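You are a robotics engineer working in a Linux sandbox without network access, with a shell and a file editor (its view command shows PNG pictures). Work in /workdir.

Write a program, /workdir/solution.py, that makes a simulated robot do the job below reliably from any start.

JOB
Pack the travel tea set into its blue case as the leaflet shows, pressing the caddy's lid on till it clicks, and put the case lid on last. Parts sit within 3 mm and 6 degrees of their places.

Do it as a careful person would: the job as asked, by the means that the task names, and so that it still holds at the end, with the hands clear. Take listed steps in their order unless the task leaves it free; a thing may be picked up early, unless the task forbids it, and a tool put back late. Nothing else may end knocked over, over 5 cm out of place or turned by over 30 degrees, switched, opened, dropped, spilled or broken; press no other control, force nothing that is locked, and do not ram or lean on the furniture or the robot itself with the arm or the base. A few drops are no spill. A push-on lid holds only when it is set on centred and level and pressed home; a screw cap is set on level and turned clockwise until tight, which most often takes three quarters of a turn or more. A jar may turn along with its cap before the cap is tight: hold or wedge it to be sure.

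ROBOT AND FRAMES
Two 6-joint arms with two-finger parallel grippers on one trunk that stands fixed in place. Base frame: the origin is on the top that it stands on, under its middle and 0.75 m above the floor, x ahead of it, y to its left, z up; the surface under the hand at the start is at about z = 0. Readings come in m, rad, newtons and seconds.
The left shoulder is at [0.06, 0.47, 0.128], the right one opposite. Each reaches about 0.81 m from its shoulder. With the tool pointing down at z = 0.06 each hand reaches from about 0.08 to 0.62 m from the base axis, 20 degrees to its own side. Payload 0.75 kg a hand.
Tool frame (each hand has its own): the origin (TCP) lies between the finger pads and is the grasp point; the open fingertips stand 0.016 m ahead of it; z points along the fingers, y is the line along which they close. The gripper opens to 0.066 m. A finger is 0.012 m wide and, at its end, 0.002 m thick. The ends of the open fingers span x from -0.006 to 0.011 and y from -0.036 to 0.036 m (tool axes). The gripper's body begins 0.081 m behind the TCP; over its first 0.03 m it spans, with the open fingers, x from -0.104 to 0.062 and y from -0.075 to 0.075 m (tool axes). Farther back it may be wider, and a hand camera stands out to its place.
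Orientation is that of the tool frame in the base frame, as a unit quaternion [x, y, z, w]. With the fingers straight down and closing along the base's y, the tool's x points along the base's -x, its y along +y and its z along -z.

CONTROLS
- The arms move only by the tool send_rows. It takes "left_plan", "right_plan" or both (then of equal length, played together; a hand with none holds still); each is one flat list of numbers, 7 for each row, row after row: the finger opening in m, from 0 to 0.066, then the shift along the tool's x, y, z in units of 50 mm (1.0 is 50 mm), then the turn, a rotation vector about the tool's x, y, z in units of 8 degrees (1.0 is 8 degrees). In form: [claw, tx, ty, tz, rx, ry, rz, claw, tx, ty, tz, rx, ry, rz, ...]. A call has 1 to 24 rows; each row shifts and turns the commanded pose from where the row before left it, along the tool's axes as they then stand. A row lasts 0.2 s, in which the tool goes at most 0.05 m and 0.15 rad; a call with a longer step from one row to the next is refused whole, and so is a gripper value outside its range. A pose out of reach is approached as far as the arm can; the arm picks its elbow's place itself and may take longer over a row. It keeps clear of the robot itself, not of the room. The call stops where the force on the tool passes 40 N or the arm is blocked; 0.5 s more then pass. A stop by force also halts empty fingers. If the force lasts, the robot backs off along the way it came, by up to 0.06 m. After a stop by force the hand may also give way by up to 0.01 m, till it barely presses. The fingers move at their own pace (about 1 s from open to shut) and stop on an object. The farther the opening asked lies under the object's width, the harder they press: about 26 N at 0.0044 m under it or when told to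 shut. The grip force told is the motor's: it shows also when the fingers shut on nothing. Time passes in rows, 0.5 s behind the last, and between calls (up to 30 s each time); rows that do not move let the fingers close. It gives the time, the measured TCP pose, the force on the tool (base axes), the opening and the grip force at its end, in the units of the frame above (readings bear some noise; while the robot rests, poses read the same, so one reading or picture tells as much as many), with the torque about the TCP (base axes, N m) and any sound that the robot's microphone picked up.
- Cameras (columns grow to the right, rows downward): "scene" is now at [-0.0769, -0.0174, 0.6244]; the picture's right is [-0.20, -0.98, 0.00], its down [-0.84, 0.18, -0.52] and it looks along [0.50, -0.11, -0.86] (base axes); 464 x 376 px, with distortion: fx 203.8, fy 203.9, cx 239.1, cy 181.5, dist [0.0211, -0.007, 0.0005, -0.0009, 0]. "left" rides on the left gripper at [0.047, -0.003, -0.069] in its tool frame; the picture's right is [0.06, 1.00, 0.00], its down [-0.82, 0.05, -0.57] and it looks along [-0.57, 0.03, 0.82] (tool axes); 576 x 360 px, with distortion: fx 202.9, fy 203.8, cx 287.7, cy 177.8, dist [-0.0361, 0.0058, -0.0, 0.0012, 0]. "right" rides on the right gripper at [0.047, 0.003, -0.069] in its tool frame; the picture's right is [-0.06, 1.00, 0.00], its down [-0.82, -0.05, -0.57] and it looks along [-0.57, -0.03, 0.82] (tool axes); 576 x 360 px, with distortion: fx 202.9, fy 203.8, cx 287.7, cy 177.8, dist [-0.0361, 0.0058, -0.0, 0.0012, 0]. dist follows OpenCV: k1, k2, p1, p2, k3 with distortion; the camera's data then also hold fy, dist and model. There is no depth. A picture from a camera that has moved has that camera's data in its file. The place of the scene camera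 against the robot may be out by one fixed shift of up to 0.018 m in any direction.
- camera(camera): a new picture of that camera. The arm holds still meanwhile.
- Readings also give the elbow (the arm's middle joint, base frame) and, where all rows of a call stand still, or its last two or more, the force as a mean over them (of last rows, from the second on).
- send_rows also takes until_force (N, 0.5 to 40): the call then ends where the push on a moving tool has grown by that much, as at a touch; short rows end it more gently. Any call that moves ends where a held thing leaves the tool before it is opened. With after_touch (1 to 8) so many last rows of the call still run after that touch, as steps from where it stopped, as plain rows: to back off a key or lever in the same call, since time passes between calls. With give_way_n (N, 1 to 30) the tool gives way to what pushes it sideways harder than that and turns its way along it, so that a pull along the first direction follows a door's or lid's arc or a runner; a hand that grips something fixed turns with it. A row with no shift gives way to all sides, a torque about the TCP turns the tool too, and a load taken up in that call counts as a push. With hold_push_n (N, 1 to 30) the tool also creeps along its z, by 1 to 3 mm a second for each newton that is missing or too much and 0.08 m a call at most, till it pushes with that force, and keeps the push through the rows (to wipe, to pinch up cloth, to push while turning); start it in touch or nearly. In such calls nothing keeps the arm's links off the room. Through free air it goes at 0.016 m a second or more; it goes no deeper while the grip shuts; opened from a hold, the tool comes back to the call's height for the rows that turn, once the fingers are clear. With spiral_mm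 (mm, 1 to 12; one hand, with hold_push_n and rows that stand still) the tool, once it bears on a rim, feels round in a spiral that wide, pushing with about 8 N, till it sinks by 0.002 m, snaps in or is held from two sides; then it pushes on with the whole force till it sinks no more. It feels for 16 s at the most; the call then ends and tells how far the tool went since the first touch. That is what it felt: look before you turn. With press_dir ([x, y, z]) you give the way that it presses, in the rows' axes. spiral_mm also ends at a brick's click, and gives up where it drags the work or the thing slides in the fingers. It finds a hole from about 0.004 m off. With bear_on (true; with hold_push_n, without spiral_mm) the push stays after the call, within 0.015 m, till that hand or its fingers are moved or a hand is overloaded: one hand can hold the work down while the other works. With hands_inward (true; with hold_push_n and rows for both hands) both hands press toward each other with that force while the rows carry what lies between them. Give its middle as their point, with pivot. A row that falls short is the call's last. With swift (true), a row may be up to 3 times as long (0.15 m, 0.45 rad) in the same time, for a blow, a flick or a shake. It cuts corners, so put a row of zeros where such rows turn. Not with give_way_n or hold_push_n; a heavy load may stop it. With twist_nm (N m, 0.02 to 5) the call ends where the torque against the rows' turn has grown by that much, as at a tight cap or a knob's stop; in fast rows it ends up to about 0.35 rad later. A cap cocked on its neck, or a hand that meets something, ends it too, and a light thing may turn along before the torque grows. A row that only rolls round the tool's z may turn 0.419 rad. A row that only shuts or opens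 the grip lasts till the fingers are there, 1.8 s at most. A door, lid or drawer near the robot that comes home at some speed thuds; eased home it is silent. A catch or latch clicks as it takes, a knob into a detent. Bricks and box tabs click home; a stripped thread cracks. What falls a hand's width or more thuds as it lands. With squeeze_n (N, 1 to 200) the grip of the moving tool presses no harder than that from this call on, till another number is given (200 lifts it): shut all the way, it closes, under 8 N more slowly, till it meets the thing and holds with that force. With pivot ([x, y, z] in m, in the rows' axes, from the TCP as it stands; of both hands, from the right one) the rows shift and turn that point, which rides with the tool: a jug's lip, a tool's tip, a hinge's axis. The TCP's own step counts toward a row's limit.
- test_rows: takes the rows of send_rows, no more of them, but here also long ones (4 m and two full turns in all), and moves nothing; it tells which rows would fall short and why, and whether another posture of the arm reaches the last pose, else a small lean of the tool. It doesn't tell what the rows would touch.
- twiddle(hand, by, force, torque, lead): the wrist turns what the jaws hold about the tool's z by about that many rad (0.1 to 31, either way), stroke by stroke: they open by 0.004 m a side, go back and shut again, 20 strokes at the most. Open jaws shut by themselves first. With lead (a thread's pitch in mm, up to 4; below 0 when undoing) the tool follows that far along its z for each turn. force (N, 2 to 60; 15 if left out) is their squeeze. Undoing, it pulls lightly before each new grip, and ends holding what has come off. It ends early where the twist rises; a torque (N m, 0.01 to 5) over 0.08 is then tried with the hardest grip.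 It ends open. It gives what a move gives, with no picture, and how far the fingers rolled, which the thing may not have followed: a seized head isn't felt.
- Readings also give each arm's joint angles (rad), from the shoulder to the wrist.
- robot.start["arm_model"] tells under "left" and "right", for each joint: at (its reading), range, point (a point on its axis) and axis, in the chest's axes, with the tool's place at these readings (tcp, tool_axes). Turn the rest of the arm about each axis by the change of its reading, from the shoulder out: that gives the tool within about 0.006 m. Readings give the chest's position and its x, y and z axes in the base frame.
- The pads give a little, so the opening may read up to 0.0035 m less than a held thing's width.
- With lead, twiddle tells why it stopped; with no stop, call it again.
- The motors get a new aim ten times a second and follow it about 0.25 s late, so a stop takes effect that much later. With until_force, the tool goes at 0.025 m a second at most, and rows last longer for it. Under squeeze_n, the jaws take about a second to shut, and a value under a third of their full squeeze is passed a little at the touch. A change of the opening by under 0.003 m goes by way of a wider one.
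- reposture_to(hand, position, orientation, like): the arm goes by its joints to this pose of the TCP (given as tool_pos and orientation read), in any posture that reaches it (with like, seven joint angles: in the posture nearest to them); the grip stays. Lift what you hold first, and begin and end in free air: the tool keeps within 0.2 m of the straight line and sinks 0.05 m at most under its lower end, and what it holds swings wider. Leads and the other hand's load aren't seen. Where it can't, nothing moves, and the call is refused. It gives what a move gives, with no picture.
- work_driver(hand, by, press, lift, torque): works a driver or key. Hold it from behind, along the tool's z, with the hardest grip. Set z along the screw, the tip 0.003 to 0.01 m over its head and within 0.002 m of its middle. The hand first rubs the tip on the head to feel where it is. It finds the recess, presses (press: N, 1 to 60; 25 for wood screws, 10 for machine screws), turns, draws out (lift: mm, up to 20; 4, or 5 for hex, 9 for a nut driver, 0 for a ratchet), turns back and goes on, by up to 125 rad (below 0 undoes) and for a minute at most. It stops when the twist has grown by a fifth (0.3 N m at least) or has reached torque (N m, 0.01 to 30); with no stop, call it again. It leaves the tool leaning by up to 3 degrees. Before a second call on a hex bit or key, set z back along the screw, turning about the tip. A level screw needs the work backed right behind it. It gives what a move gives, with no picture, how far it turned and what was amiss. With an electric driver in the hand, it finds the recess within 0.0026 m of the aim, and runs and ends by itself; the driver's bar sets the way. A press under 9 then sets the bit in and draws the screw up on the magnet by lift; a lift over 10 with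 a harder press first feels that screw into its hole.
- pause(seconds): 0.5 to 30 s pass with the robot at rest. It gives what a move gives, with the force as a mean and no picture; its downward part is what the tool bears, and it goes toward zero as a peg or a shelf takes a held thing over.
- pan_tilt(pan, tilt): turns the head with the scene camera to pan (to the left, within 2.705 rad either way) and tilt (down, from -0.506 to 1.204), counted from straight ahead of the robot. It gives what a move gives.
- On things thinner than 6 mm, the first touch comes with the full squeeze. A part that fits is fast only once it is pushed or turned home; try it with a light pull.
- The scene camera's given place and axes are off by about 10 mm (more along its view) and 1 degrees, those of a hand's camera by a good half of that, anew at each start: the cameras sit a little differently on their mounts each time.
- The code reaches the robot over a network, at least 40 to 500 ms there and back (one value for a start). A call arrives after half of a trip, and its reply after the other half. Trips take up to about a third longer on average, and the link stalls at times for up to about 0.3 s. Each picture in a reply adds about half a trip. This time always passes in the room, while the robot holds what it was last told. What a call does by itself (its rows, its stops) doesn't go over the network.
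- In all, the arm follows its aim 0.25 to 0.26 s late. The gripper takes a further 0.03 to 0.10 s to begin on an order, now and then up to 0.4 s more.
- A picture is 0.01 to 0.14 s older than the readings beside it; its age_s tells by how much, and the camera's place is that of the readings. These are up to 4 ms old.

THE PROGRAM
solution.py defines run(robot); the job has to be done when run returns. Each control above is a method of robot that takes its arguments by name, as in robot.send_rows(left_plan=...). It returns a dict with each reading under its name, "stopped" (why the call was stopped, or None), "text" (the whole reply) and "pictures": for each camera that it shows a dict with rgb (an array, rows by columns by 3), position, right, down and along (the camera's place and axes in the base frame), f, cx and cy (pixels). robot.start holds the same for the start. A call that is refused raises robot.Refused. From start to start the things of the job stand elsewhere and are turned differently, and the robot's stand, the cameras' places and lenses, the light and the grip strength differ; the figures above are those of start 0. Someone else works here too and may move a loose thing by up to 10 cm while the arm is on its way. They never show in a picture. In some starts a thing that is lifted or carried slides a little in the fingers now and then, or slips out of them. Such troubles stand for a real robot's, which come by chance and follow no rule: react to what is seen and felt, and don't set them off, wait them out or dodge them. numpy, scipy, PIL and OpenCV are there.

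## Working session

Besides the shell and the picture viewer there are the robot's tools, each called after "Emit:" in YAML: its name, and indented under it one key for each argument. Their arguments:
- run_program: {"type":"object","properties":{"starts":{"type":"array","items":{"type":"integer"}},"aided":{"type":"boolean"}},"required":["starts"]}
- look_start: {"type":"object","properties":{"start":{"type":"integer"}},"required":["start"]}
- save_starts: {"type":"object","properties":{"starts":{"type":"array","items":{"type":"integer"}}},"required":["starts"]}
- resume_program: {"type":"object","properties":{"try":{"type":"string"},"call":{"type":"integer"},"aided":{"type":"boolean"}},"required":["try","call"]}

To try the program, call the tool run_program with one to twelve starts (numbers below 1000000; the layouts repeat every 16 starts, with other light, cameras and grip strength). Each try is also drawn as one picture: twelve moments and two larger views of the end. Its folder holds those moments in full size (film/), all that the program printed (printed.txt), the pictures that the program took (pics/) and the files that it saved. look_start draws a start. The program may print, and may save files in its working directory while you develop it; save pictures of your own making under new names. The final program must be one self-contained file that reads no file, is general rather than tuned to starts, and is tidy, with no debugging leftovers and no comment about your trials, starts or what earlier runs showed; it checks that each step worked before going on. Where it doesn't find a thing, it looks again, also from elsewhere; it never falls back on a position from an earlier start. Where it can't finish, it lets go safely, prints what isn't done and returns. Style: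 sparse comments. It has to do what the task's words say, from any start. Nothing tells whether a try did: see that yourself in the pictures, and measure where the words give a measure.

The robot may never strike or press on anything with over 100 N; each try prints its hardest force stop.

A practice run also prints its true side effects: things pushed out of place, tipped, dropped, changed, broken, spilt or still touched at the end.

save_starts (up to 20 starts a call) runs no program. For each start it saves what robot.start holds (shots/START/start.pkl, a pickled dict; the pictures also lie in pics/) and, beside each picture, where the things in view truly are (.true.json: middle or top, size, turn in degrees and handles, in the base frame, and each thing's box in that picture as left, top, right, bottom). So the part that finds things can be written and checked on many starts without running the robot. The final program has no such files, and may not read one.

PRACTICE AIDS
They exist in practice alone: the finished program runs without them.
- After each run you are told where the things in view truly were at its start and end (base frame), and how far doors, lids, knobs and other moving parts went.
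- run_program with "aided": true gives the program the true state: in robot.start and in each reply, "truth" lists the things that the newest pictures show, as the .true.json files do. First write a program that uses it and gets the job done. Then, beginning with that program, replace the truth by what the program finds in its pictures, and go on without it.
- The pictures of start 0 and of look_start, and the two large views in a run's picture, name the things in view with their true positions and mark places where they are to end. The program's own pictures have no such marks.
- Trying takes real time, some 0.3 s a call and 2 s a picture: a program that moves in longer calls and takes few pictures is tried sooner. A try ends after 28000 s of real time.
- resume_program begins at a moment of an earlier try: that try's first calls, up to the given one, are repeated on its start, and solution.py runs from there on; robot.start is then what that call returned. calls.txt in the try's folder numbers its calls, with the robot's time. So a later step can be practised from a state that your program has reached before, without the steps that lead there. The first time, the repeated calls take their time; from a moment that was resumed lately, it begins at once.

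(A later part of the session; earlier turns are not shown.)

```bash
cd /workdir && cat src/00* src/10_geom.py src/20_arm.py 2>/dev/null
```

```text
"""Packs the travel tea set: teapot, strainer, teapot lid, four cups, caddy, caddy lid, case lid.

Each arm is calibrated against the case with its own camera. Parts are located by fitting their
known shapes to picture edges, measured again in the fingers, and checked once they are set down.
"""
import re
from collections import namedtuple
from functools import cached_property
from itertools import permutations, product

import cv2
import numpy as np
from scipy.optimize import least_squares
from scipy.spatial.transform import Rotation

MM = 0.001
DEG = np.pi / 180
UP = np.array([0.0, 0.0, 1.0])
DOWN = np.diag([-1.0, 1.0, -1.0])
norm = np.linalg.norm


class Trouble(Exception):
    """A step did not work; it may be tried again."""


def rot(vector):
    return cv2.Rodrigues(np.asarray(vector, float))[0]


def rotvec(matrix):
    return Rotation.from_matrix(matrix).as_rotvec()


def rot_y(a):
    c, s = np.cos(a), np.sin(a)
    return np.array([[c, 0, s], [0, 1, 0], [-s, 0, c]])


def rot_z(a):
    c, s = np.cos(a), np.sin(a)
    return np.array([[c, -s, 0], [s, c, 0], [0, 0, 1]])


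def wrap(a, period=2 * np.pi):
    return (a + period / 2) % period - period / 2


def unit(v):
    return v / np.maximum(norm(v, axis=-1, keepdims=True), 1e-12)


def lean(axis):
    """Rotation vector that takes the vertical to this axis."""
    return unit(np.array([-axis[1], axis[0], 0.0])) * np.arccos(np.clip(axis[2], -1, 1))


class Pose:
    def __init__(self, p=(0, 0, 0), R=np.eye(3)):
        self.p, self.R = np.array(p, float), np.array(R, float)

    def __matmul__(self, other):
        return Pose(self.p + self.R @ other.p, self.R @ other.R)

    def __call__(self, points):
        return np.asarray(points) @ self.R.T + self.p

    def inv(self):
        return Pose(-self.R.T @ self.p, self.R.T)

    def shifted(self, by):
        return Pose(self.p + by, self.R)

    def raised(self, dz):
        return self.shifted(dz * UP)

    def nudged(self, x):
        return Pose(self.p + x[:3], rot(x[3:6]) @ self.R)

    def minus(self, other):
        return np.r_[self.p - other.p, rotvec(self.R @ other.R.T)]

    @property
    def axis(self):
        return self.R[:, 2]

    @property
    def tilt(self):
        return np.arccos(np.clip(self.R[2, 2], -1, 1))

    @property
    def yaw(self):
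        level = rot(-lean(self.axis)) @ self.R
        return np.arctan2(level[1, 0], level[0, 0])


def upright(x, y, z, yaw=0.0):
    return Pose((x, y, z), rot_z(yaw))


def tool_pose(p, yaw, pitch=0.0, roll=0.0):
    """Fingers down, the camera looking toward yaw; pitch swings the fingers that way."""
    return Pose(p, rot_z(yaw) @ rot([roll, 0, 0]) @ rot_y(-pitch) @ DOWN)


class View:
    """One picture of a hand camera, with the joint readings that it was taken at."""

    def __init__(self, picture, arm, q):
        self.rgb = np.asarray(picture["rgb"])
        self.f = np.array([picture["f"], picture.get("fy", picture["f"])])
        self.centre = np.array([picture["cx"], picture["cy"]])
        self.dist = np.array(picture.get("dist", np.zeros(5)), float)
        self.size = np.array(self.rgb.shape[1::-1])
        self.arm, self.q = arm, q
        self.place()
        self.hidden = arm.finger_mask(self)
        self.light = cv2.GaussianBlur(((self.rgb.astype(np.float32) + 10) / 100) ** 2.2, (0, 0), 0.6)
        self.grain = 0.03 + 2.5 * np.median(steepness(self.light[:, :-1], self.light[:, 1:])[1][~self.hidden[:, 1:]])

    def place(self):
        self.tool = self.arm.true_tool(self.q)
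        self.pose = self.tool @ self.arm.true_mount()

    def tints(self):
        """Red and blue against green, in logarithms."""
        level = np.log(cv2.GaussianBlur(self.rgb.astype(np.float32), (0, 0), 0.7) + 6)
        return level[..., ::2] - level[..., 1:2]

    @cached_property
    def colours(self):
        """For each of the set's colours, how well each pixel matches it (0 to 255)."""
        red, blue = np.moveaxis(self.tints() - self.arm.beige.astype(np.float32), -1, 0)
        green, glare = -red - blue / 2, ramp(self.rgb.min(2).astype(np.float32), 200, 240)
        maps = {"mint": ramp(green, 0.04, 0.13) * ramp(blue, -0.02, 0.06) * ramp(blue, 0.36, 0.27),
                "tea": ramp(green, 0.08, 0.16) * ramp(np.abs(blue + 0.02), 0.15, 0.08),
                "red": ramp(red + np.minimum(blue, 0) / 3, 0.12, 0.25),
                "gold": np.maximum(ramp(blue, -0.3, -0.5) * ramp(red, 0.5, 0.35), 0.7 * glare),
                "steel": ramp(np.abs(blue - 0.22), 0.18, 0.1) * ramp(np.abs(green + 0.03), 0.13, 0.06),
                "blue": ramp(blue, 0.33, 0.42),
                "dark": ramp(blue, 0.2, 0.3),
                "tan": ramp(red, 0.03, 0.09) * ramp(np.abs(blue + 0.07), 0.16, 0.08),
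                "paper": ramp(np.hypot(red + 0.07, blue - 0.22), 0.14, 0.07) * ramp(self.light[..., 1], 0.6, 1.0),
                "beige": ramp(np.hypot(red, blue), 0.16, 0.08)}
        maps.update({"not " + colour: 1 - maps[colour] for colour in ("mint", "blue", "paper", "beige")})
        return {colour: (255 * match).astype(np.uint8) for colour, match in maps.items()}

    def colour_at(self, points, colour):
        return sample(self.colours[colour], self.project(points)) / 255

    @cached_property
    def edge_map(self):
        """Edge clarity times (cos, sin) of twice the normal's angle."""
        scale = 4 * (2 * self.light.mean(2, keepdims=True)) ** 0.75
        gx, gy = cv2.Sobel(self.light, -1, 1, 0) / scale, cv2.Sobel(self.light, -1, 0, 1) / scale
        xx, yy, xy = (gx * gx).sum(2), (gy * gy).sum(2), (gx * gy).sum(2)
        return cv2.GaussianBlur(np.dstack([xx - yy, 2 * xy]) / (xx + yy + np.float32(4 * self.grain) ** 2)[..., None], (0, 0), 0.8)

    def project(self, points):
        v = (points - self.pose.p) @ self.pose.R
        z = np.maximum(v[..., 2], 1e-3)
        x, y = v[..., 0] / z, v[..., 1] / z
        r2 = np.minimum(x * x + y * y, 4.0)
        k1, k2, p1, p2, k3 = self.dist
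        scale = 1 + r2 * (k1 + r2 * (k2 + r2 * k3))
        u = x * scale + 2 * p1 * x * y + p2 * (r2 + 2 * x * x)
        w = y * scale + p1 * (r2 + 2 * y * y) + 2 * p2 * x * y
        return np.stack([u, w], -1) * self.f + self.centre

    def shows(self, uv):
        inside = np.all((uv > 2) & (uv < self.size - 3), axis=-1)
        x, y = np.moveaxis(np.clip(uv, 0, self.size - 1).astype(int), -1, 0)
        return inside & ~self.hidden[y, x]


def ramp(x, zero, one):
    return np.clip((x - zero) / (one - zero), 0, 1)


def steepness(a, b):
    """The step in light between two samples, plain and weighed against their brightness."""
    step = norm(a - b, axis=-1)
    return step, step / (a + b).mean(-1) ** 0.75


def sample(image, uv):
    flat = np.clip(uv, -1e4, 1e4).astype(np.float32).reshape(-1, uv.shape[-2], 2)
    out = np.concatenate([cv2.remap(image, flat[i:i + 30000], None, cv2.INTER_LINEAR, borderMode=cv2.BORDER_REPLICATE)
                          for i in range(0, len(flat), 30000)])
    return out.reshape(uv.shape[:-1] + image.shape[2:])


# ---------------------------------------------------------------- arms

FULL_OPEN = 0.066
TIP, PAD = 0.017, 0.0025  # the fingertips' middle along the tool's z and x
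UPPER_ARM, FOREARM, HAND = np.array([0.06, 0.0, 0.3]), 0.3, 0.1996
REACH = 0.598
STICTION = np.array([4.4, 13.0, 6.5, 2.0, 0.6, 5.5]) * 1e-3
LASTING = 0.2  # the share of a free joint's lag that the next move has to take back
# joint offsets, camera shift and turn on the hand, shift and turn of the arm's foot
CALIBRATION_SPREAD = np.repeat([0.015, 0.04, 0.007, 0.012, 0.004, 0.01], 3)
# finger outline: height over the TCP, half width, thickness
FINGER = np.array([[-17, 5.5, 2], [-6, 9, 7], [5, 13, 12], [25, 20, 21], [50, 28, 27], [78, 22, 27]]) * MM


class Arm:
    def __init__(self, robot, name):
        self.robot, self.name = robot, name
        self.side = 1 if name == "right" else -1
        model = robot.start["arm_model"][name]
        self.shoulder = np.array(model["point"][1]) + robot.start["chest position"]
        self.limits = np.delete(model["range"], 2, axis=0)
        self.calibration = np.zeros(18)
        self.beige = np.array([0.04, -0.21])
        self.slack, self.lag = np.zeros(6), np.zeros(6)
        self.load, self.load_width = None, 0.0
        self.clicked = False
        self.tried = []
        self.take_in(robot.start)
        self.opening = FULL_OPEN if self.width > FULL_OPEN - 2 * MM else self.width
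        self.mount = self.forward(self.q).inv() @ self.given_pose(robot.start["pictures"][name])

    def forward(self, q):
        upper = rot_z(self.side * q[0]) @ rot_y(q[1])
        fore = upper @ rot_y(q[2])
        R = fore @ rot_z(self.side * q[3]) @ rot_y(q[4]) @ rot_z(self.side * q[5])
        return Pose(self.shoulder + upper @ UPPER_ARM + FOREARM * fore[:, 2] + HAND * R[:, 2], R)

    def inverse(self, pose):
        w = pose.p - HAND * pose.axis - self.shoulder
        upper, crank = norm(UPPER_ARM), np.arctan2(UPPER_ARM[0], UPPER_ARM[2])
        bend = np.arccos(np.clip((w @ w - upper ** 2 - FOREARM ** 2) / (2 * upper * FOREARM), -1, 1))
        azimuth = np.arctan2(w[1], w[0])
        rise = np.arctan2(np.hypot(*w[:2]), w[2]) - np.arctan2(FOREARM * np.sin(bend), upper + FOREARM * np.cos(bend))
        M = (rot_z(azimuth) @ rot_y(rise + bend)).T @ pose.R
        return np.array([self.side * azimuth, rise - crank, bend + crank, self.side * np.arctan2(M[1, 2], M[0, 2]),
                         np.arccos(np.clip(M[2, 2], -1, 1)), self.side * np.arctan2(M[2, 1], -M[2, 0])])

    def foot(self, c):
        R = rot(c[15:18])
        return Pose(self.shoulder - R @ self.shoulder + c[12:15], R)

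    def true_tool(self, q, c=None):
        c = self.calibration if c is None else c
        return self.foot(c) @ self.forward(q + c[:6])

    def true_mount(self, c=None):
        return self.mount.nudged((self.calibration if c is None else c)[6:12])

    def joints_for(self, pose):
        return self.inverse(self.foot(self.calibration).inv() @ pose) - self.calibration[:6]

    def stretch(self, pose):
        return norm(pose.p - HAND * pose.axis - self.shoulder)

    def reaches(self, pose, spare=0.0):
        if not 0.2 < self.stretch(pose) < REACH - spare:
            return False
        q = self.joints_for(pose)
        within = np.all((q > self.limits[:, 0] + 0.08 + 10 * spare) & (q < self.limits[:, 1] - 0.08 - 10 * spare))
        return bool(within and q[4] > 0.35 and abs(q[3]) < 1.5)

    def eased(self, pose):
        """The pose, leaned away from the shoulder as far as it takes to bring it into reach."""
        step = rot(DEG * unit(np.cross(-pose.axis, self.shoulder - pose.p)))
        for _ in range(45):
            if self.stretch(pose) < REACH:
                break
            pose = Pose(pose.p, step @ pose.R)
        return pose

    @property
    def pose(self):
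        return self.true_tool(self.q)

    def take_in(self, reply):
        self.reply = reply
        joints = np.delete(reply[self.name + "_joint angles"], 2)
        self.q = self.inverse(Pose(reply[self.name + "_tool_pos"], self.forward(joints).R))
        self.width = reply[self.name + "_grip_width"]
        self.force = np.array(reply.get(self.name + "_mean force", reply[self.name + "_force"])) #dbg
        self.listen(reply)

    def listen(self, reply):
        for sound in re.findall(r"snap|click|pop", " ".join(re.findall(r"heard:.*", reply.get("text", "")))):
            self.clicked = sound != "pop"

    @staticmethod
    def given_pose(picture):
        u, _, vt = np.linalg.svd(np.array([picture["right"], picture["down"], picture["along"]], float).T)
        return Pose(picture["position"], u @ vt)

    def look(self):
        reply = self.robot.camera(camera=self.name)
        self.listen(reply)
        DBG.reply(reply) #dbg
        return self.view_of(reply["pictures"][self.name])

    def view_of(self, picture):
        view = View(picture, self, self.inverse(self.given_pose(picture) @ self.mount.inv()))
        DBG.view(view, picture) #dbg
        return view

    def finger_mask(self, view):
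        mask = np.zeros(view.rgb.shape[:2], np.uint8)
        for side in (-1, 1):
            rings = [[(x, side * (self.width / 2 + y), -h) for x in (PAD - w, PAD + w) for y in (0, t)] for h, w, t in FINGER[:5]]
            uv = view.project(view.tool(np.array(rings)))
            for a, b in zip(uv[:-1], uv[1:]):
                cv2.fillConvexPoly(mask, cv2.convexHull(np.clip(np.r_[a, b], -3000, 3000).astype(np.int32)), 1)
        return cv2.dilate(mask, np.ones((9, 9), np.uint8)) > 0

    def send(self, rows, **options):
        try:
            reply = self.robot.send_rows(**{self.name + "_plan": [float(v) for row in rows for v in row]}, **options)
        except self.robot.Refused as refusal:
            raise Trouble(f"the {self.name} arm refused a move: {refusal}")
        self.take_in(reply)
        DBG.sent(self, rows, options) #dbg
        if reply["stopped"] or "short by" in reply["text"]:
            self.slack, self.lag = np.zeros(6), np.zeros(6)
        if self.load and self.width < self.load_width - 5 * MM:
            name, self.load = self.load.shape.name, None
            raise Trouble(f"the {name} slipped out of the fingers")
        return reply

    def take(self, load):
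        self.load, self.load_width = load, self.width

    def hold_still(self, rows, **options):
        return self.send([[self.opening, 0, 0, 0, 0, 0, 0]] * rows, **options)

    def set_opening(self, opening):
        self.opening = float(np.clip(opening, 0, FULL_OPEN))
        self.hold_still(2)

    def line(self, start, end, step):
        """Poses on a straight line; the wrist rolls the way that its limits allow."""
        def split(pose):
            tilt = lean(-pose.axis)
            level = rot(-tilt) @ pose.R @ DOWN
            w = pose.p - HAND * pose.axis - self.shoulder
            azimuth = np.arctan2(w[1], w[0])
            return np.r_[pose.p, tilt, azimuth + wrap(np.arctan2(level[1, 0], level[0, 0]) - azimuth)]
        a, b = split(start), split(end)
        count = int(max(norm(b[:3] - a[:3]) / step, norm(b[3:] - a[3:]) / 0.12)) + 1
        return [Pose(s[:3], rot(s[3:6]) @ rot_z(s[6]) @ DOWN) for s in np.linspace(a, b, count + 1)[1:]]

    def move(self, *targets, step=0.035, touching=False):
        """Follows straight lines, leading each joint by its stiction. Tells whether the move ran to its end."""
        path = [self.pose]
        for target in targets:
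            path += self.line(path[-1], target, step)
        path = [self.eased(pose) for pose in path[1:]]
        if not self.reaches(path[-1], -3 * MM):
            raise Trouble(f"the {self.name} arm can't reach {path[-1].p.round(3)}")
        joints = [self.joints_for(pose) for pose in path]
        return all(self.follow(joints[first:first + 20], touching) for first in range(0, len(joints), 20))

    def follow(self, joints, touching=False):
        """In touch, what a joint lags beyond its stiction is a push, which the next move takes back."""
        rows, slack, anchor, last = [], self.slack, self.q, self.forward(self.q)
        for q in joints:
            moved = np.abs(q - anchor) > 0.7e-3
            slack, anchor = np.where(moved, np.sign(q - anchor) * STICTION, slack), np.where(moved, q, anchor)
            aim = self.forward(q + slack - self.slack - self.lag)
            step = last.inv() @ aim
            parts = int(max(norm(step.p) / 0.049, norm(rotvec(step.R)) / 0.148)) + 1
            rows += [[self.opening, *(step.p / 0.05 / parts), *(rotvec(step.R) / (8 * DEG) / parts)]] * parts
            last = aim
        for first in range(0, len(rows), 24):
            reply = self.send(rows[first:first + 24])
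            if reply["stopped"] or "short by" in reply["text"]:
                return False
        DBG.calls[-1].update(goal=joints[-1], lead=slack - self.slack - self.lag, slack0=self.slack, touching=touching) #dbg
        self.slack, self.lag = slack, (joints[-1] - self.q) * (1 if touching else LASTING)
        return True

    def relax(self):
        if norm(self.forward(self.q + self.lag).p - self.forward(self.q).p) > 2 * MM:
            self.follow([self.q])

    def settle(self, target, tolerance, tries=4):
        """Corrects till the fingertips, or the foot of the load, are that near their place sideways."""
        points = self.load.pose(self.load.shape.foot) if self.load else np.array([(PAD, y, TIP) for y in (-0.033, 0.033)])
        for _ in range(tries):
            error = self.pose(points) - target(points)
            if norm(error[:, :2], axis=1).max() < tolerance and np.abs(error[:, 2]).max() < 2.5 * MM or not self.move(target):
                break

    def descend(self, target, way, free=0.0, stage=8 * MM):
        """Goes against the way to the target; after the free stretch in stages, so as to press only lightly on what it meets.

        Gives how much is left to go.
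        """
        if free:
            self.move(target.shifted(max((self.pose.p - target.p) @ way - free, 0) * way), step=3 * MM)
            DBG.say('   free', self.pose.minus(target)[:3] * 1000, self.force) #dbg
        left = planned = (self.pose.p - target.p) @ way
        while min(planned, left) > MM:
            planned = min(planned, left) * (1 - 1 / np.ceil(min(planned, left) / stage))
            moved = self.move(target.shifted(planned * way), step=3 * MM, touching=True)
            left = (self.pose.p - target.p) @ way
            DBG.say('   down', planned * 1000, self.pose.minus(target)[:3] * 1000, self.force) #dbg
            if not moved or left > planned + 2.3 * MM + stage / 4:
                break
            if left < planned + 1.5 * MM:
                self.lag *= LASTING
        self.relax()
        return left

    def press(self, depth):
        """Presses down harder and harder, till there is a click or the aim lies that deep."""
        start = self.pose
        for by in np.arange(6 * MM, depth + MM, 6 * MM):
            if self.clicked or not self.move(start.raised(-by), step=3 * MM, touching=True):
                break
            DBG.say('   press', by * 1000, self.pose.minus(start)[:3] * 1000, self.force) #dbg
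        self.relax()

    def feel_for_hole(self):
        self.hold_still(10, hold_push_n=8, spiral_mm=3, press_dir=[float(v) for v in -UP @ self.pose.R])
```

```bash
cd /workdir && cat src/30_shapes.py src/40_vision.py
```

```text
# ---------------------------------------------------------------- shapes

ANGLES = np.arange(40) * 2 * np.pi / 40
RING = np.stack([np.cos(ANGLES), np.sin(ANGLES), 0 * ANGLES], -1)
AROUND = np.cross(UP, RING)


def circle(r, z, x=0.0, y=0.0):
    return np.c_[RING * r + [x, y, z], AROUND]


def segment(a, b, spacing=4 * MM):
    a, b = np.asarray(a, float), np.asarray(b, float)
    count = int(norm(b - a) / spacing + 0.77) or 1
    return np.c_[a + (np.arange(count)[:, None] + 0.5) / count * (b - a), np.tile(unit(b - a), (count, 1))]


def rectangle(half, z, spacing=8 * MM):
    ends = [(sx * half[0], sy * half[1], z) for sx, sy in ((1, 1), (-1, 1), (-1, -1), (1, -1), (1, 1))]
    return np.vstack([segment(a, b, spacing) for a, b in zip(ends, ends[1:])])


def corners(half, bottom, top, spacing):
    return np.vstack([segment((x, y, bottom), (x, y, top), spacing) for x in (-half[0], half[0]) for y in (-half[1], half[1])])


def rod_edges(a, b, radius, eye):
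    side = radius * unit(np.cross(b - a, eye - a))
    return np.vstack([segment(a + s, b + s, 3 * MM) for s in (side, -side)])


def rod_distance(points, a, b, radius):
    along = np.clip((points - a) @ (b - a) / norm(b - a) ** 2, 0, 1)
    return norm(points - a - along[..., None] * (b - a), axis=-1) - radius


def box_distance(points, half, bottom, top):
    d = np.abs(points - [0, 0, (top + bottom) / 2]) - [half[0], half[1], (top - bottom) / 2]
    return norm(np.maximum(d, 0), axis=-1) + np.minimum(d.max(-1), 0)


class Round:
    """A turned part; its origin is the middle of its base. Measures are (radius, height) in mm."""

    def __init__(self, name, section, rings, paint):
        self.name = name
        self.section = np.array(section, float) * MM
        self.radius, self.height = self.section.max(0)
        self.middle = UP * self.height / 2
        self.bound = np.hypot(self.radius, self.height / 2)
        self.rings = np.vstack([circle(r * MM, z * MM) for r, z in rings])
        self.top, self.foot = self.rings[:len(RING), :3], self.radius * RING[::5]
        self.paint = [(colour, np.vstack([circle(r * MM, z * MM)[::3, :3] for r, z in at])) for colour, at in paint]
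        self.hull = np.vstack([circle(r, z)[::2, :3] for r, z in self.section if r > 0])
        r, z = np.meshgrid(np.arange(0, 70, 0.25), np.arange(-40, 110, 0.25), indexing="ij")
        body = np.zeros(r.shape, np.uint8)
        cv2.fillPoly(body, [np.round((np.array(section)[:, ::-1] + [40, 0]) * 4).astype(np.int32)], 1)
        self.table = (cv2.distanceTransform(1 - body, cv2.DIST_L2, 5) - cv2.distanceTransform(body, cv2.DIST_L2, 5)) * MM / 4

    def edges(self, eye):
        out = [self.rings]
        for (r0, z0), (r1, z1) in zip(self.section, self.section[1:]):
            if z1 - z0 > 4 * MM:
                cosine = (r0 + (r1 - r0) / (z1 - z0) * (eye[2] - z0)) / max(np.hypot(*eye[:2]), 1e-6)
                for sign in (-1, 1) if abs(cosine) < 0.95 else ():
                    way = rot_z(np.arctan2(eye[1], eye[0]) + sign * np.arccos(cosine))[:, 0]
                    out.append(segment(r0 * way + z0 * UP, r1 * way + z1 * UP))
        return np.vstack(out)

    def distance(self, points):
        i = np.hypot(points[..., 0], points[..., 1]) * 4000
        j = points[..., 2] * 4000 + 160
        ic, jc = np.minimum(i, 279), np.clip(j, 0, 599)
        return self.table[(ic + 0.5).astype(int), (jc + 0.5).astype(int)] + np.hypot(i - ic, j - jc) / 4000


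class Teapot(Round):
    """The spout points along x."""
    SPOUT = np.array([28.0, 0, 34]) * MM, np.array([38.5, 0, 54]) * MM, 3.5 * MM

    def __init__(self, *args):
        super().__init__(*args)
        self.bound += 12 * MM
        self.body, self.hull = self.hull, np.vstack([self.hull, self.SPOUT[1] + 3.5 * MM * RING[::5]])

    def spout_edges(self, eye):
        root, tip, radius = self.SPOUT
        mouth = circle(radius, 0)[::3].reshape(-1, 2, 3) @ rot(lean(unit(tip - root))).T + [tip, 0 * tip]
        return np.vstack([rod_edges(root, tip, radius, eye), mouth.reshape(-1, 6)])

    def edges(self, eye):
        return np.vstack([super().edges(eye), self.spout_edges(eye)])

    def distance(self, points):
        return np.minimum(super().distance(points), rod_distance(points, *self.SPOUT))


class Case:
    """The origin is the middle of the insert's top; y runs along the case."""
    name = "case"
    POCKETS = np.array([[31.2, 66.3, 29.7], [35.1, -70.1, 23.7], [36.1, -4.9, 22.2],
                        [-37.1, 66.3, 22.2], [-37.1, -2.9, 22.2], [-37.1, -70.1, 22.2]]) * MM
    INSERT, BASE = np.array([69.4, 103.6]) * MM, np.array([74, 108]) * MM
    FLOOR, LEDGE, BOTTOM = -19.6 * MM, -10.2 * MM, -28 * MM
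    middle, bound = np.zeros(3), 0.135

    def __init__(self):
        rims = [circle(r, z, x, y) for x, y, r in self.POCKETS for z in (0, self.FLOOR)]
        self.lines = np.vstack(rims + [rectangle(self.INSERT, 0), rectangle(self.INSERT, self.LEDGE), rectangle(self.BASE, self.BOTTOM),
                                       corners(self.BASE, self.BOTTOM + 2 * MM, self.LEDGE - 2 * MM, 1.5 * MM)])
        self.hull = np.vstack([rectangle(self.BASE, self.BOTTOM), rectangle(self.INSERT, 0)])[:, :3]
        grid = np.array([(x, y, 0) for x in np.linspace(-0.063, 0.063, 9) for y in np.linspace(-0.097, 0.097, 13)])
        self.paint = [("dark", np.vstack([circle(r / 2, self.FLOOR, x, y)[::4, :3] for x, y, r in self.POCKETS])),
                      ("beige", grid[self.distance(grid - [0, 0, 5 * MM]) < -4 * MM])]

    def edges(self, eye):
        return self.lines

    def distance(self, points):
        d = np.minimum(box_distance(points, self.INSERT, self.BOTTOM, 0), box_distance(points, self.BASE, self.BOTTOM, self.LEDGE))
        for x, y, r in self.POCKETS:
            d = np.maximum(d, np.minimum(r - np.hypot(points[..., 0] - x, points[..., 1] - y), points[..., 2] - self.FLOOR))
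        return d


class CaseLid:
    """The origin is the middle of its open underside; the handle runs along y."""
    name = "case lid"
    HALF, TOP, BAR_HEIGHT, BAR_HALF, BAR_RADIUS = Case.BASE, 86.8 * MM, 112.6 * MM, 38 * MM, 6 * MM
    middle, bound, height = UP * 0.055, 0.145, 0.119

    def __init__(self):
        self.lines = np.vstack([rectangle(self.HALF, 0, 0.012), rectangle(self.HALF, self.TOP), corners(self.HALF, 0, self.TOP, 3 * MM)])
        self.bar = np.array([0, -self.BAR_HALF, self.BAR_HEIGHT]), np.array([0, self.BAR_HALF, self.BAR_HEIGHT]), self.BAR_RADIUS
        self.hull, self.foot = self.lines[:, :3], rectangle(self.HALF, 0, 0.07)[:, :3]
        self.paint = [("blue", np.vstack([rectangle(self.HALF * s, z, 0.03)[:, :3] for s, z in ((0.85, self.TOP), (0.55, self.TOP), (1, 0.045))])),
                      ("not blue", rectangle(self.HALF + 0.015, 0, 0.03)[:, :3]),
                      ("tan", segment(*self.bar[:2])[:, :3] + self.BAR_RADIUS * UP)]

    def edges(self, eye):
        return np.vstack([self.lines, rod_edges(*self.bar, eye)])

    def distance(self, points):
        return np.minimum(box_distance(points, self.HALF, 0, self.TOP), rod_distance(points, *self.bar))


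class Slab:
    """A flat board; the origin is the middle of its face."""
    middle = np.zeros(3)

    def __init__(self, name, half, thickness, colour):
        self.name, self.half, self.thickness = name, np.array(half), thickness
        self.bound = norm(half)
        self.lines = rectangle(self.half, 0, 0.012)
        self.hull = self.lines[:, :3]
        self.paint = [(colour, rectangle(self.half - 0.008, 0, 0.04)[:, :3]),
                      ("not " + colour, rectangle(self.half + 0.012, 0, 0.04)[:, :3])]

    def edges(self, eye):
        return self.lines

    def distance(self, points):
        return box_distance(points, self.half, -self.thickness, 0)


class Post:
    """A part of the robot's own body."""

    def __init__(self, a, b, radius):
        self.rod = np.array(a, float), np.array(b, float), radius
        self.middle, self.bound = (self.rod[0] + b) / 2, norm(self.rod[0] - b) / 2 + radius

    def distance(self, points):
        return rod_distance(points, *self.rod)


class Group:
    """The case with what is packed in it; the members' poses are in the case's frame."""
    name, middle, bound, hull = "case", np.zeros(3), 0.15, Case().hull

    def __init__(self, members):
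        self.members = members
        self.paint = [(colour, m.pose(spots)) for m in members for colour, spots in m.shape.paint]

    def edges(self, eye):
        parts = [(m.pose, m.shape.edges(m.pose.inv()(eye))) for m in self.members]
        return np.vstack([np.c_[pose(e[:, :3]), e[:, 3:] @ pose.R.T] for pose, e in parts])

    def distance(self, points):
        return np.min([m.distance(points) for m in self.members], 0)


CUP = Round("cup", [(0, 0), (18.5, 0), (20.6, 4), (22.7, 40), (19.7, 40), (16.5, 4), (0, 4)],
            [(22.7, 40), (19.7, 40), (20.6, 4)], [("mint", [(21, 40), (22, 33)]), ("not mint", [(17.4, 15)])])
TEAPOT = Teapot("teapot", [(0, 0), (26, 0), (28.4, 4), (28.5, 40), (26, 56), (23, 56), (22.5, 3.6), (0, 3.6)],
                [(26, 56), (23, 56), (28.3, 3.8)], [("mint", [(24.5, 56), (27.2, 48)])])
STRAINER = Round("strainer", [(0, 0), (20.5, 0), (21, 36), (25.5, 36), (25.5, 47), (23.5, 47), (23.5, 37), (20, 37), (19.5, 2), (0, 2)],
                 [(25.5, 47), (23.5, 47), (25.5, 36), (20.5, 1.5)], [("steel", [(24.5, 47), (21.5, 37), (20, 25), (10, 2)])])
TEAPOT_LID = Round("teapot lid", [(0, 0), (21.5, 0), (21.5, 7), (26, 7), (26, 9.5), (7, 12.5), (7.9, 24.7), (5.8, 27), (0, 27)],
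                   [(26.5, 9.5), (8.1, 24.7), (6, 27)], [("mint", [(22, 10.2), (14, 11.4), (3, 27)])])
CADDY = Round("caddy", [(0, 0), (22.5, 0), (22.5, 52), (20.5, 52), (20.5, 62), (0, 62)],
              [(19.4, 62), (20.5, 52), (22.5, 52), (22.5, 0.5)], [("red", [(22.5, 8), (22.5, 25), (22.5, 47)]), ("tea", [(8, 62), (15, 62)])])
CADDY_LID = Round("caddy lid", [(0, 0), (23, 0), (23, 14), (22, 15), (0, 15)],
                  [(22.6, 14.6), (23, 0)], [("gold", [(8, 15), (17, 15), (23, 8)])])
CASE, CASE_LID = Case(), CaseLid()
BOARD = Slab("board", (0.145, 0.32), 0.009, "beige")
LEAFLET = Slab("leaflet", (0.153, 0.21), 0.02, "paper")


class Thing:
    """A shape at a pose. Doubt is how far its turn about its own axis may be off."""

    def __init__(self, shape, pose, score=0.0, doubt=0.0):
        self.shape, self.pose, self.score, self.doubt = shape, pose, score, doubt
        self.support, self.covariance = 0.0, None

    def at(self, pose):
        return Thing(self.shape, pose, self.score, self.doubt)

    @property
    def middle(self):
        return self.pose(self.shape.middle)

    @property
    def hull(self):
        return self.pose(self.shape.hull)

    def distance(self, points):
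        return self.shape.distance((points - self.pose.p) @ self.pose.R)


def pieces(things):
    """The things, with groups taken apart."""
    return [piece for t in things
            for piece in ([m.at(t.pose @ m.pose) for m in t.shape.members] if isinstance(t.shape, Group) else [t])]


# ---------------------------------------------------------------- vision

BOARD_TOP = 0.009
SURE = 0.25
RESTING = (0.01, 0.01, 0.004, 0.2, 0.2, 0.2)
SIGHT_STEPS = np.r_[np.arange(1.5, 30, 1.5), np.arange(30, 200, 2.5)] * MM


def in_sight(points, view, things):
    """Which points the picture shows, with the fingers and these things in the way."""
    seen = view.shows(view.project(points))
    rays = unit(view.pose.p - points)
    for thing in pieces(things):
        offset = thing.middle - points
        along = (offset * rays).sum(1)
        bound = thing.shape.bound
        near = np.flatnonzero(seen & (along > -bound) & ((offset ** 2).sum(1) - along ** 2 < bound ** 2))
        if len(near):
            steps = np.maximum(along[near] - bound, 0)[:, None] + SIGHT_STEPS[SIGHT_STEPS < 2 * bound]
            seen[near] = thing.distance(points[near, None] + steps[..., None] * rays[near, None]).min(1) > -0.7 * MM
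    return seen


def outline(thing, view, others, lines=None):
    """The thing's visible edge points, their pixels and the edges' normals in the picture."""
    edges = (lines or thing.shape.edges)(thing.pose.inv()(view.pose.p))
    points, tangents = thing.pose(edges[:, :3]), edges[:, 3:] @ thing.pose.R.T
    seen = in_sight(points, view, [thing, *others])
    points, tangents = points[seen], tangents[seen]
    uv = view.project(points)
    along = unit(view.project(points + 1e-4 * tangents) - uv)
    return points, uv, np.stack([-along[:, 1], along[:, 0]], -1)


def doubled(n):
    return np.stack([n[..., 0] ** 2 - n[..., 1] ** 2, 2 * n[..., 0] * n[..., 1]], -1)


def edge_offsets(view, uv, normals, reach):
    """How far along each normal the nearest clear edge lies, and how clear it is (0 to 1)."""
    s = np.arange(-reach - 1.5, reach + 1.6, 0.5)
    profile = sample(view.light, uv[:, None] + normals[:, None] * s[:, None])
    (slope, contrast), s = steepness(profile[:, 2:], profile[:, :-2]), s[1:-1]
    clarity = contrast ** 2 / (contrast ** 2 + view.grain ** 2)
    peaks = (slope[:, 1:-1] >= slope[:, 2:]) & (slope[:, 1:-1] >= slope[:, :-2])
    merit = peaks * (clarity * contrast ** 0.3 * np.exp(-(s / reach) ** 2))[:, 1:-1]
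    i, k = np.arange(len(uv)), merit.argmax(1) + 1
    a, b, c = slope[i, k - 1], slope[i, k], slope[i, k + 1]
    offsets = s[k] + np.clip(0.25 * (a - c) / np.minimum(a - 2 * b + c, -1e-9), -0.25, 0.25)
    facing = (sample(view.edge_map, uv + normals * offsets[:, None]) * doubled(normals)).sum(1)
    return offsets, clarity[i, k] * peaks[i, k - 1] * ramp(facing / (0.01 + clarity[i, k]), 0.0, 0.4)


def fit(thing, views, others=(), spread=(0.02, 0.02, 0.02, 0.4, 0.4, 0.4), reaches=(6, 4, 3, 2, 1.5, 1.5), play=0.6):
    """Draws the shape onto the edges in the views. Each view may be off by about play pixels."""
    start, middle = thing.pose, thing.middle
    prior = np.diag(np.r_[1 / np.array(spread, float) ** 2, np.full(2 * len(views), 1 / play ** 2)])
    x = np.zeros(len(prior))
    for reach in reaches:
        J, offsets, weights = [], [], []
        for k, view in enumerate(views):
            points, uv, normals = outline(thing, view, others)
            if len(points):
                gain = np.stack([((view.project(points + 1e-5 * e) - uv) * normals).sum(1) / 1e-5 for e in np.eye(3)], -1)
                offset, clarity = edge_offsets(view, uv + x[6 + 2 * k:8 + 2 * k], normals, reach)
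                rows = np.zeros((len(points), len(x)))
                rows[:, :3], rows[:, 3:6], rows[:, 6 + 2 * k:8 + 2 * k] = gain, np.cross(points - thing.middle, gain), normals
                J.append(rows), offsets.append(offset), weights.append(clarity)
        if not J:
            return Thing(thing.shape, start)
        J, offsets, weights = np.vstack(J), np.concatenate(offsets), np.concatenate(weights)
        step = np.zeros(len(x))
        for _ in range(4):
            misfit = offsets - J @ step
            robust = weights / (1 + (misfit / (0.25 * reach + 0.1)) ** 2) / (0.5 + 0.25 * reach) ** 2
            information = J.T * robust @ J
            step = np.linalg.solve(information + prior, J.T * robust @ offsets - prior @ x)
        x += step
        R = rot(x[3:6]) @ start.R
        thing = thing.at(Pose(middle + x[:3] - R @ thing.shape.middle, R))
    thing.support = weights @ np.exp(-((offsets - J @ step) / 0.6) ** 2)
    thing.score = thing.support / (len(weights) + 10)
    thing.covariance = np.linalg.inv(information + prior)[:6, :6]
    return thing
```

```bash
cd /workdir && cat src/45_search.py src/50_calib.py
```

```text
TURNS = np.arange(0, 360, 2) * DEG


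def grid(radius, step):
    g = np.arange(-int(radius / step), int(radius / step) + 1) * step
    offsets = np.stack(np.meshgrid(g, g, [0.0]), -1).reshape(-1, 3)
    return offsets[norm(offsets, axis=1) <= radius + 1e-9]


def colour_match(thing, views, others, offsets=np.zeros((1, 3))):
    total, count = np.zeros(len(offsets)), 0.0
    for view in views:
        for colour, spots in thing.shape.paint:
            points = thing.pose(spots)
            points = points[in_sight(points, view, [thing, *others])]
            if len(points):
                total += view.colour_at(points + offsets[:, None], colour).sum(1) / len(spots)
                count += len(points) / len(spots)
    return total / (count + 0.05)


def edge_match(thing, views, others, offsets=np.zeros((1, 3)), lines=None):
    total, count = np.zeros(len(offsets)), 10
    for view in views:
        points, _, n = outline(thing, view, others, lines)
        if len(points):
            total += (sample(view.edge_map, view.project(points + offsets[:, None])) * doubled(n)).sum((1, 2))
            count += len(points)
    return total / count


def best_views(thing, views, others, count=4):
    """The views that show most of the thing from nearest."""
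    points = thing.hull[::7]
    shares = [in_sight(points, view, others).mean() for view in views]
    ranked = sorted(zip(shares, views), key=lambda sv: -sv[0] ** 2 / norm(sv[1].pose.p - thing.middle))
    return [view for share, view in ranked[:count] if share > 0.25]


def resting(shape, spot, R, level=0.0, over=1):
    """The pose with this turn that has the part's middle (or, with over=2, its top) over the spot, and its lowest point that high."""
    pose = Pose(-over * R @ shape.middle, R)
    return pose.shifted(spot + (level - pose(shape.hull)[:, 2].min()) * UP)


def standing_poses(shape, spot):
    """Upright on the table or the board, or leaning on the board's edge."""
    if shape is CASE_LID:
        return [resting(shape, spot, rot_z(a), 6 * MM) for a in np.arange(0, 180, 6) * DEG]
    return ([resting(shape, spot, np.eye(3), level) for level in (0, BOARD_TOP)]
            + [resting(shape, spot, rot(19 * DEG * way), over=2) for way in RING[::5]])


def fallen_poses(shape, middle):
    tilts = ((40, 4), (65, 4)) if shape in (TEAPOT_LID, CADDY_LID) else ((40, 4), (65, 4), (90, 2), (125, 4), (180, 40))
    turns = [rot(tilt * DEG * way) for tilt, every in tilts for way in RING[::every]]
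    return [Pose(middle - R @ shape.middle, R) for R in turns]


def peaks(places, merit, apart, count):
    merit, spots = merit.copy(), []
    while len(spots) < count and merit.any():
        spots.append(places[merit.argmax()])
        merit[(norm(places - spots[-1], axis=1) < apart) & (places[:, 2] == spots[-1][2])] = 0
    return spots


def standing_spots(shape, views, others, places, count):
    """The places where the shape's colours, and for round parts their rims, gather in the views."""
    colour, weight, weights = np.zeros(len(places)), np.full(len(places), 0.5), []
    for view in views:
        seen = in_sight(places + shape.height * UP, view, others) / (0.1 + norm(places - view.pose.p, axis=1)) ** 2 / 6
        paint = shape.paint if shape is CADDY else shape.paint[:1]
        values = [view.colour_at(places[:, None] + spots[::2] + 5 * MM * UP, name).mean(1) for name, spots in paint]
        colour, weight = colour + seen * np.max(values, 0), weight + seen
        weights.append(seen)
    merit = colour / weight
    keep = np.flatnonzero(merit > 0.2)
    places, merit = places[keep], merit[keep]
    if shape is not CASE_LID and len(keep):
        rim, rims = shape.top[::2] + 5 * MM * UP, np.zeros(len(keep))
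        for view, seen in zip(views, weights):
            uv = view.project(places[:, None] + rim)
            along = unit(np.roll(uv, 1, 1) - np.roll(uv, -1, 1))
            rims -= seen[keep] * (sample(cv2.GaussianBlur(view.edge_map, (0, 0), 1.2), uv) * doubled(along)).sum(2).mean(1)
        merit *= 0.03 + np.maximum(rims / weight[keep], 0)
    return peaks(places, merit, 0.85 * shape.bound, count)


def fallen_spots(shape, views, others, places, count):
    """The points about which the views show a patch of the shape's colour that no known part accounts for."""
    size = min(shape.radius, shape.height / 2)
    middles, disc = places + (size + 6 * MM) * UP, np.vstack([0.5 * RING[::10], RING[::4]]) * size
    colour, weight = np.zeros(len(places)), np.full(len(places), 0.5)
    for view in views:
        seen = np.flatnonzero(in_sight(middles + size * UP / 2, view, others))
        if len(seen):
            points = middles[seen, None] + disc @ view.pose.R.T
            known = silhouettes(view, [thing.hull for thing in pieces(others) if isinstance(thing.shape, Round)])
            free = (1 - sample(known, view.project(points))) / (0.1 + norm(points - view.pose.p, axis=-1)) ** 2 / 6
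            colour[seen] += (free * view.colour_at(points, shape.paint[0][0])).mean(1)
            weight[seen] += free.mean(1)
    merit = colour / weight
    return peaks(middles, merit * (merit > 0.25), 1.2 * size, count)


def judge(thing, views, others):
    """Sets the thing's score from its edges, its colours and how it rests."""
    low = thing.hull[:, 2].min()
    afloat = max(min([low - BOARD_TOP] + [o.distance(thing.hull).min() for o in others if isinstance(o.shape, Group)]), -low, 0)
    thing.score *= np.sqrt(ramp(colour_match(thing, views, others)[0], 0.1, 0.75)) * ramp(afloat, 9 * MM, 3 * MM)
    return thing


def identify(shape, poses, views, others, count=2):
    """The best fit of the shape from about these poses."""
    views = best_views(Thing(shape, poses[0]), views, others)
    offsets = grid(0.05, 6 * MM) if shape is CASE_LID else grid(0.016, 2.5 * MM)
    ranked = []
    for pose in poses:
        thing = Thing(shape, pose)
        merit = edge_match(thing, views, others, offsets) + (3 if shape is CASE_LID else 0.4) * colour_match(thing, views, others, offsets)
        ranked.append((merit.max(), thing.at(pose.shifted(offsets[merit.argmax()]))))
    chosen = {max(ranked[:2], key=lambda entry: entry[0])[1], *(t for _, t in sorted(ranked, key=lambda entry: -entry[0])[:count])}
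    reaches = (12, 9, 6, 4, 3, 2, 1.5) if shape is CASE_LID else (4, 3, 2, 2, 1.5, 1.5)
    if count > 2:
        chosen = [fit(thing, views, others, reaches=(8, 6, 4)) for thing in chosen]
    return max((judge(fit(thing, views, others, RESTING, reaches), views, others) for thing in chosen), key=lambda t: t.score)


def identify_fallen(shape, middle, views, others):
    """Parts mostly stand, so a fallen one has to fit better to be believed."""
    thing = identify(shape, fallen_poses(shape, middle), views, others, 8)
    thing.score *= 0.85
    return thing


def lying(thing):
    return thing.pose.tilt > 40 * DEG


def stood_up(thing):
    """The upright pose with the same top, which is the best seen part."""
    top = thing.shape.height * UP
    return upright(*(thing.pose(top) - top), thing.pose.yaw)


def spun(thing, angle):
    return thing.at(thing.pose @ upright(0, 0, 0, angle))


def silhouettes(view, clouds):
    mask = np.zeros(view.rgb.shape[:2], np.uint8)
    for points in clouds:
        if view.pose.inv()(points)[:, 2].min() > 0.01:
            cv2.fillConvexPoly(mask, cv2.convexHull(np.clip(view.project(points), -3000, 3000).round().astype(np.int32)), 1)
    return cv2.dilate(mask, np.ones((3, 3), np.uint8))


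def spout_merit(pot, views, others):
    """For each turn, how well the spout's edges and its colour beside the body show."""
    root, tip, radius = Teapot.SPOUT
    probes = np.vstack([tip + t * (root - tip) + 0.7 * radius * RING[::10] for t in (0, 0.15, 0.3)])
    points = np.array([spun(pot, a).pose(probes) for a in TURNS])
    mint = [pot.pose(TEAPOT.body)] + [o.hull for o in pieces(others) if o.shape in (CUP, TEAPOT_LID)]
    total, weight = np.zeros(len(TURNS)), np.full(len(TURNS), 4.0)
    for view in views:
        uv = view.project(points)
        w = in_sight(points.reshape(-1, 3), view, others).reshape(uv.shape[:2]) * (1 - sample(silhouettes(view, mint), uv))
        w = w * 0.2 / norm(view.pose.p - pot.middle)
        total, weight = total + (w * view.colour_at(points, "mint")).sum(1), weight + w.sum(1)
    return total / weight + [edge_match(spun(pot, a), views, others, lines=TEAPOT.spout_edges)[0] for a in TURNS]


def label_merit(caddy, views, others):
    """For each turn, how well a pale label on that side of the red caddy fits."""
    ways = np.stack([np.cos(TURNS), np.sin(TURNS), 0 * TURNS], -1)
    evidence, weight = np.zeros(len(TURNS)), np.full(len(TURNS), 0.3)
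    for view, height in product(views, (30 * MM, 35 * MM, 40 * MM)):
        points = caddy.pose(ways * CADDY.radius + height * UP)
        rays = view.pose.p - points
        facing = (unit(rays) * (ways @ caddy.pose.R.T)).sum(1)
        w = in_sight(points, view, others) * ramp(facing, 0.08, 0.4) * 0.2 / norm(rays, axis=1)
        evidence, weight = evidence + w * (1 - 2 * view.colour_at(points, "red")), weight + w
    return np.where(np.abs(wrap(TURNS[:, None] - TURNS)) < 63 * DEG, 1, -1) @ (evidence / weight) / 25


def oriented(thing, views, others):
    """Turns the teapot's x axis to its spout and the caddy's to its label."""
    if thing.shape not in (TEAPOT, CADDY):
        return thing
    views = best_views(thing, views, others, 6)
    merit = (spout_merit if thing.shape is TEAPOT else label_merit)(thing, views, others)
    DBG.merit = merit #dbg
    good = TURNS[merit > merit.max() - 0.15]
    best = TURNS[merit.argmax()] if thing.shape is TEAPOT else np.angle(np.exp(1j * good).sum())
    thing = spun(thing, best)
    thing.doubt = np.abs(wrap(good - best)).max()
    return fit(thing, views, others, RESTING, (2, 1.5, 1.5)) if thing.shape is TEAPOT and views else thing


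def winners(candidates, wanted, others):
    """The best fit wins each place."""
    wanted, found = list(wanted), []
    for thing in sorted(candidates, key=lambda t: -t.score):
        free = all(other.distance(thing.hull).min() > -3 * MM and (other.shape is CASE or norm(other.middle - thing.middle) > 0.03)
                   for other in pieces([*found, *others]))
        if thing.shape in wanted and thing.score > SURE and free:
            wanted.remove(thing.shape)
            found.append(thing)
    return found


def without(shapes, things):
    shapes = list(shapes)
    for thing in things:
        shapes.remove(thing.shape)
    return shapes


def search(wanted, views, others, places):
    """Finds as many of the wanted shapes as it can. What isn't plainly seen standing may have fallen over."""
    candidates = []
    for shape in dict.fromkeys(wanted):
        rivals = sum(other.paint[0][0] == shape.paint[0][0] for other in wanted)
        spots = standing_spots(shape, views, others, places, 2 * rivals + 3)
        candidates += [identify(shape, standing_poses(shape, spot), views, others) for spot in spots]
    plain = [thing for thing in winners(candidates, wanted, others) if thing.score > 0.4 or thing.shape is CASE_LID]
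    for shape in dict.fromkeys(without(wanted, plain)):
        if shape is not CASE_LID:
            candidates += [identify_fallen(shape, spot, views, others + plain) for spot in fallen_spots(shape, views, others + plain, places, 4)]
    DBG.cands = candidates #dbg
    return winners(candidates, wanted, others)


def find_flat(guess, views, others, turn=12):
    """Slides and turns the board, the leaflet or the case over the table till it matches."""
    views, offsets, best = best_views(guess, views, others, 8), grid(0.13, 6 * MM), (-1, None)
    for yaw in np.arange(-turn, turn + 1, 4) * DEG:
        thing = guess.at(Pose(guess.pose.p, rot_z(yaw) @ guess.pose.R))
        merit = colour_match(thing, views, others, offsets)
        if merit.max() > best[0]:
            best = merit.max(), thing.at(thing.pose.shifted(offsets[merit.argmax()]))
    return fit(best[1], views, others, (0.01, 0.01, 1e-4, 1e-4, 1e-4, 0.05), (7, 5, 4, 3, 2, 1.5))


# ---------------------------------------------------------------- calibration

CASE_TOP = 0.037


def spot_case(view, centre, radius, yaws):
    """Coarse search for the six dark pockets."""
    light = cv2.GaussianBlur(np.log(view.rgb[..., :2].mean(2).astype(np.float32) + 8), (0, 0), 1.5)
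    probes = np.array([np.vstack([circle(0.3 * r, -0.01, x, y)[::10, :3], circle(r + 6 * MM, 0, x, y)[::5, :3]])
                       for x, y, r in Case.POCKETS])
    offsets, best = grid(radius, 6 * MM), (-np.inf, None)
    for yaw in yaws:
        pose = upright(centre[0], centre[1], CASE_TOP, yaw)
        uv = view.project(pose(probes) + offsets[:, None, None])
        seen, values = view.shows(uv), sample(light, uv)
        contrast = np.clip(np.sort(values[..., 4:], -1)[..., 2] - values[..., :4].mean(-1), -0.7, 0.9)
        scores = np.where(seen[..., :4].all(-1) & (seen[..., 4:].sum(-1) > 5), contrast, 0.2).sum(1)
        if scores.max() > best[0]:
            best = scores.max(), pose.shifted(offsets[scores.argmax()])
    return best[1]


def fit_case(view, guess):
    case = fit(Thing(CASE, guess), [view], spread=(0.02, 0.02, 0.02, 0.07, 0.07, 0.1), reaches=(10, 8, 6, 4, 3, 2, 1.5, 1.5), play=0.01)
    return case if case.score > 0.42 and case.support > 90 else None


def calibrate(sightings):
    """Fits the arms' hidden errors, and the case's place, to (view, case as seen in it) pairs."""
    arms = list({view.arm: None for view, _ in sightings})
    measured = []
    for view, case in sightings:
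        lever = np.eye(6)
        lever[:3, 3:] = np.cross(np.eye(3), case.pose.p - view.pose.p).T
        noise = case.covariance + lever * np.repeat([0.35 * MM, 0.0016], 3) ** 2 @ lever.T
        measured.append((view, case.pose, np.linalg.inv(np.linalg.cholesky(noise))))

    def residuals(x):
        case = upright(x[0], x[1], CASE_TOP, x[2])
        fitted = dict(zip(arms, x[3:].reshape(-1, 18) * CALIBRATION_SPREAD))
        out = [x[3:]]
        for view, seen, whiten in measured:
            c = fitted[view.arm]
            camera = view.arm.true_tool(view.q, c) @ view.arm.true_mount(c)
            out.append(whiten @ (view.pose @ camera.inv() @ case).minus(seen))
        return np.concatenate(out)

    first = sightings[0][1].pose
    x = np.r_[first.p[:2], first.yaw, np.concatenate([arm.calibration / CALIBRATION_SPREAD for arm in arms])]
    x = least_squares(residuals, x, x_scale="jac", max_nfev=10).x
    x = least_squares(residuals, x, x_scale="jac", loss="cauchy", f_scale=3, max_nfev=20).x
    DBG.res = residuals(x)[len(x) - 3:].reshape(-1, 6) #dbg
    for arm, c in zip(arms, x[3:].reshape(-1, 18)):
        arm.calibration = c * CALIBRATION_SPREAD
        tops = [(view, case.pose(CASE.paint[1][1])) for view, case in sightings if view.arm is arm]
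        arm.beige = np.median(np.vstack([sample(view.tints(), view.project(top))[in_sight(top, view, [])] for view, top in tops]), 0)
    return upright(x[0], x[1], CASE_TOP, x[2])


def first_sight_of_case(views):
    for view in views:
        coarse = spot_case(view, view.pose.p, 0.25, np.arange(-40, 41, 8) * DEG)
        case = fit_case(view, spot_case(view, coarse.p, 0.02, coarse.yaw + np.arange(-6, 7, 3) * DEG))
        if case:
            return case.pose
    return None


def calibrate_on(views, guess):
    """Calibrates on these pictures, first from rough sightings, then from close ones. Gives the case's pose."""
    for rough in (True, False):
        near = [spot_case(view, guess.p, 0.05, guess.yaw + np.arange(-8, 9, 4) * DEG) if rough else guess for view in views]
        sightings = [(view, case) for view, case in zip(views, map(fit_case, views, near)) if case]
        if not sightings:
            raise Trouble("the case is not to be seen")
        guess = calibrate(sightings)
        for view in views:
            view.place()
    DBG.say('calibrated', len(sightings), np.abs(DBG.res).max()) #dbg
    return guess
```

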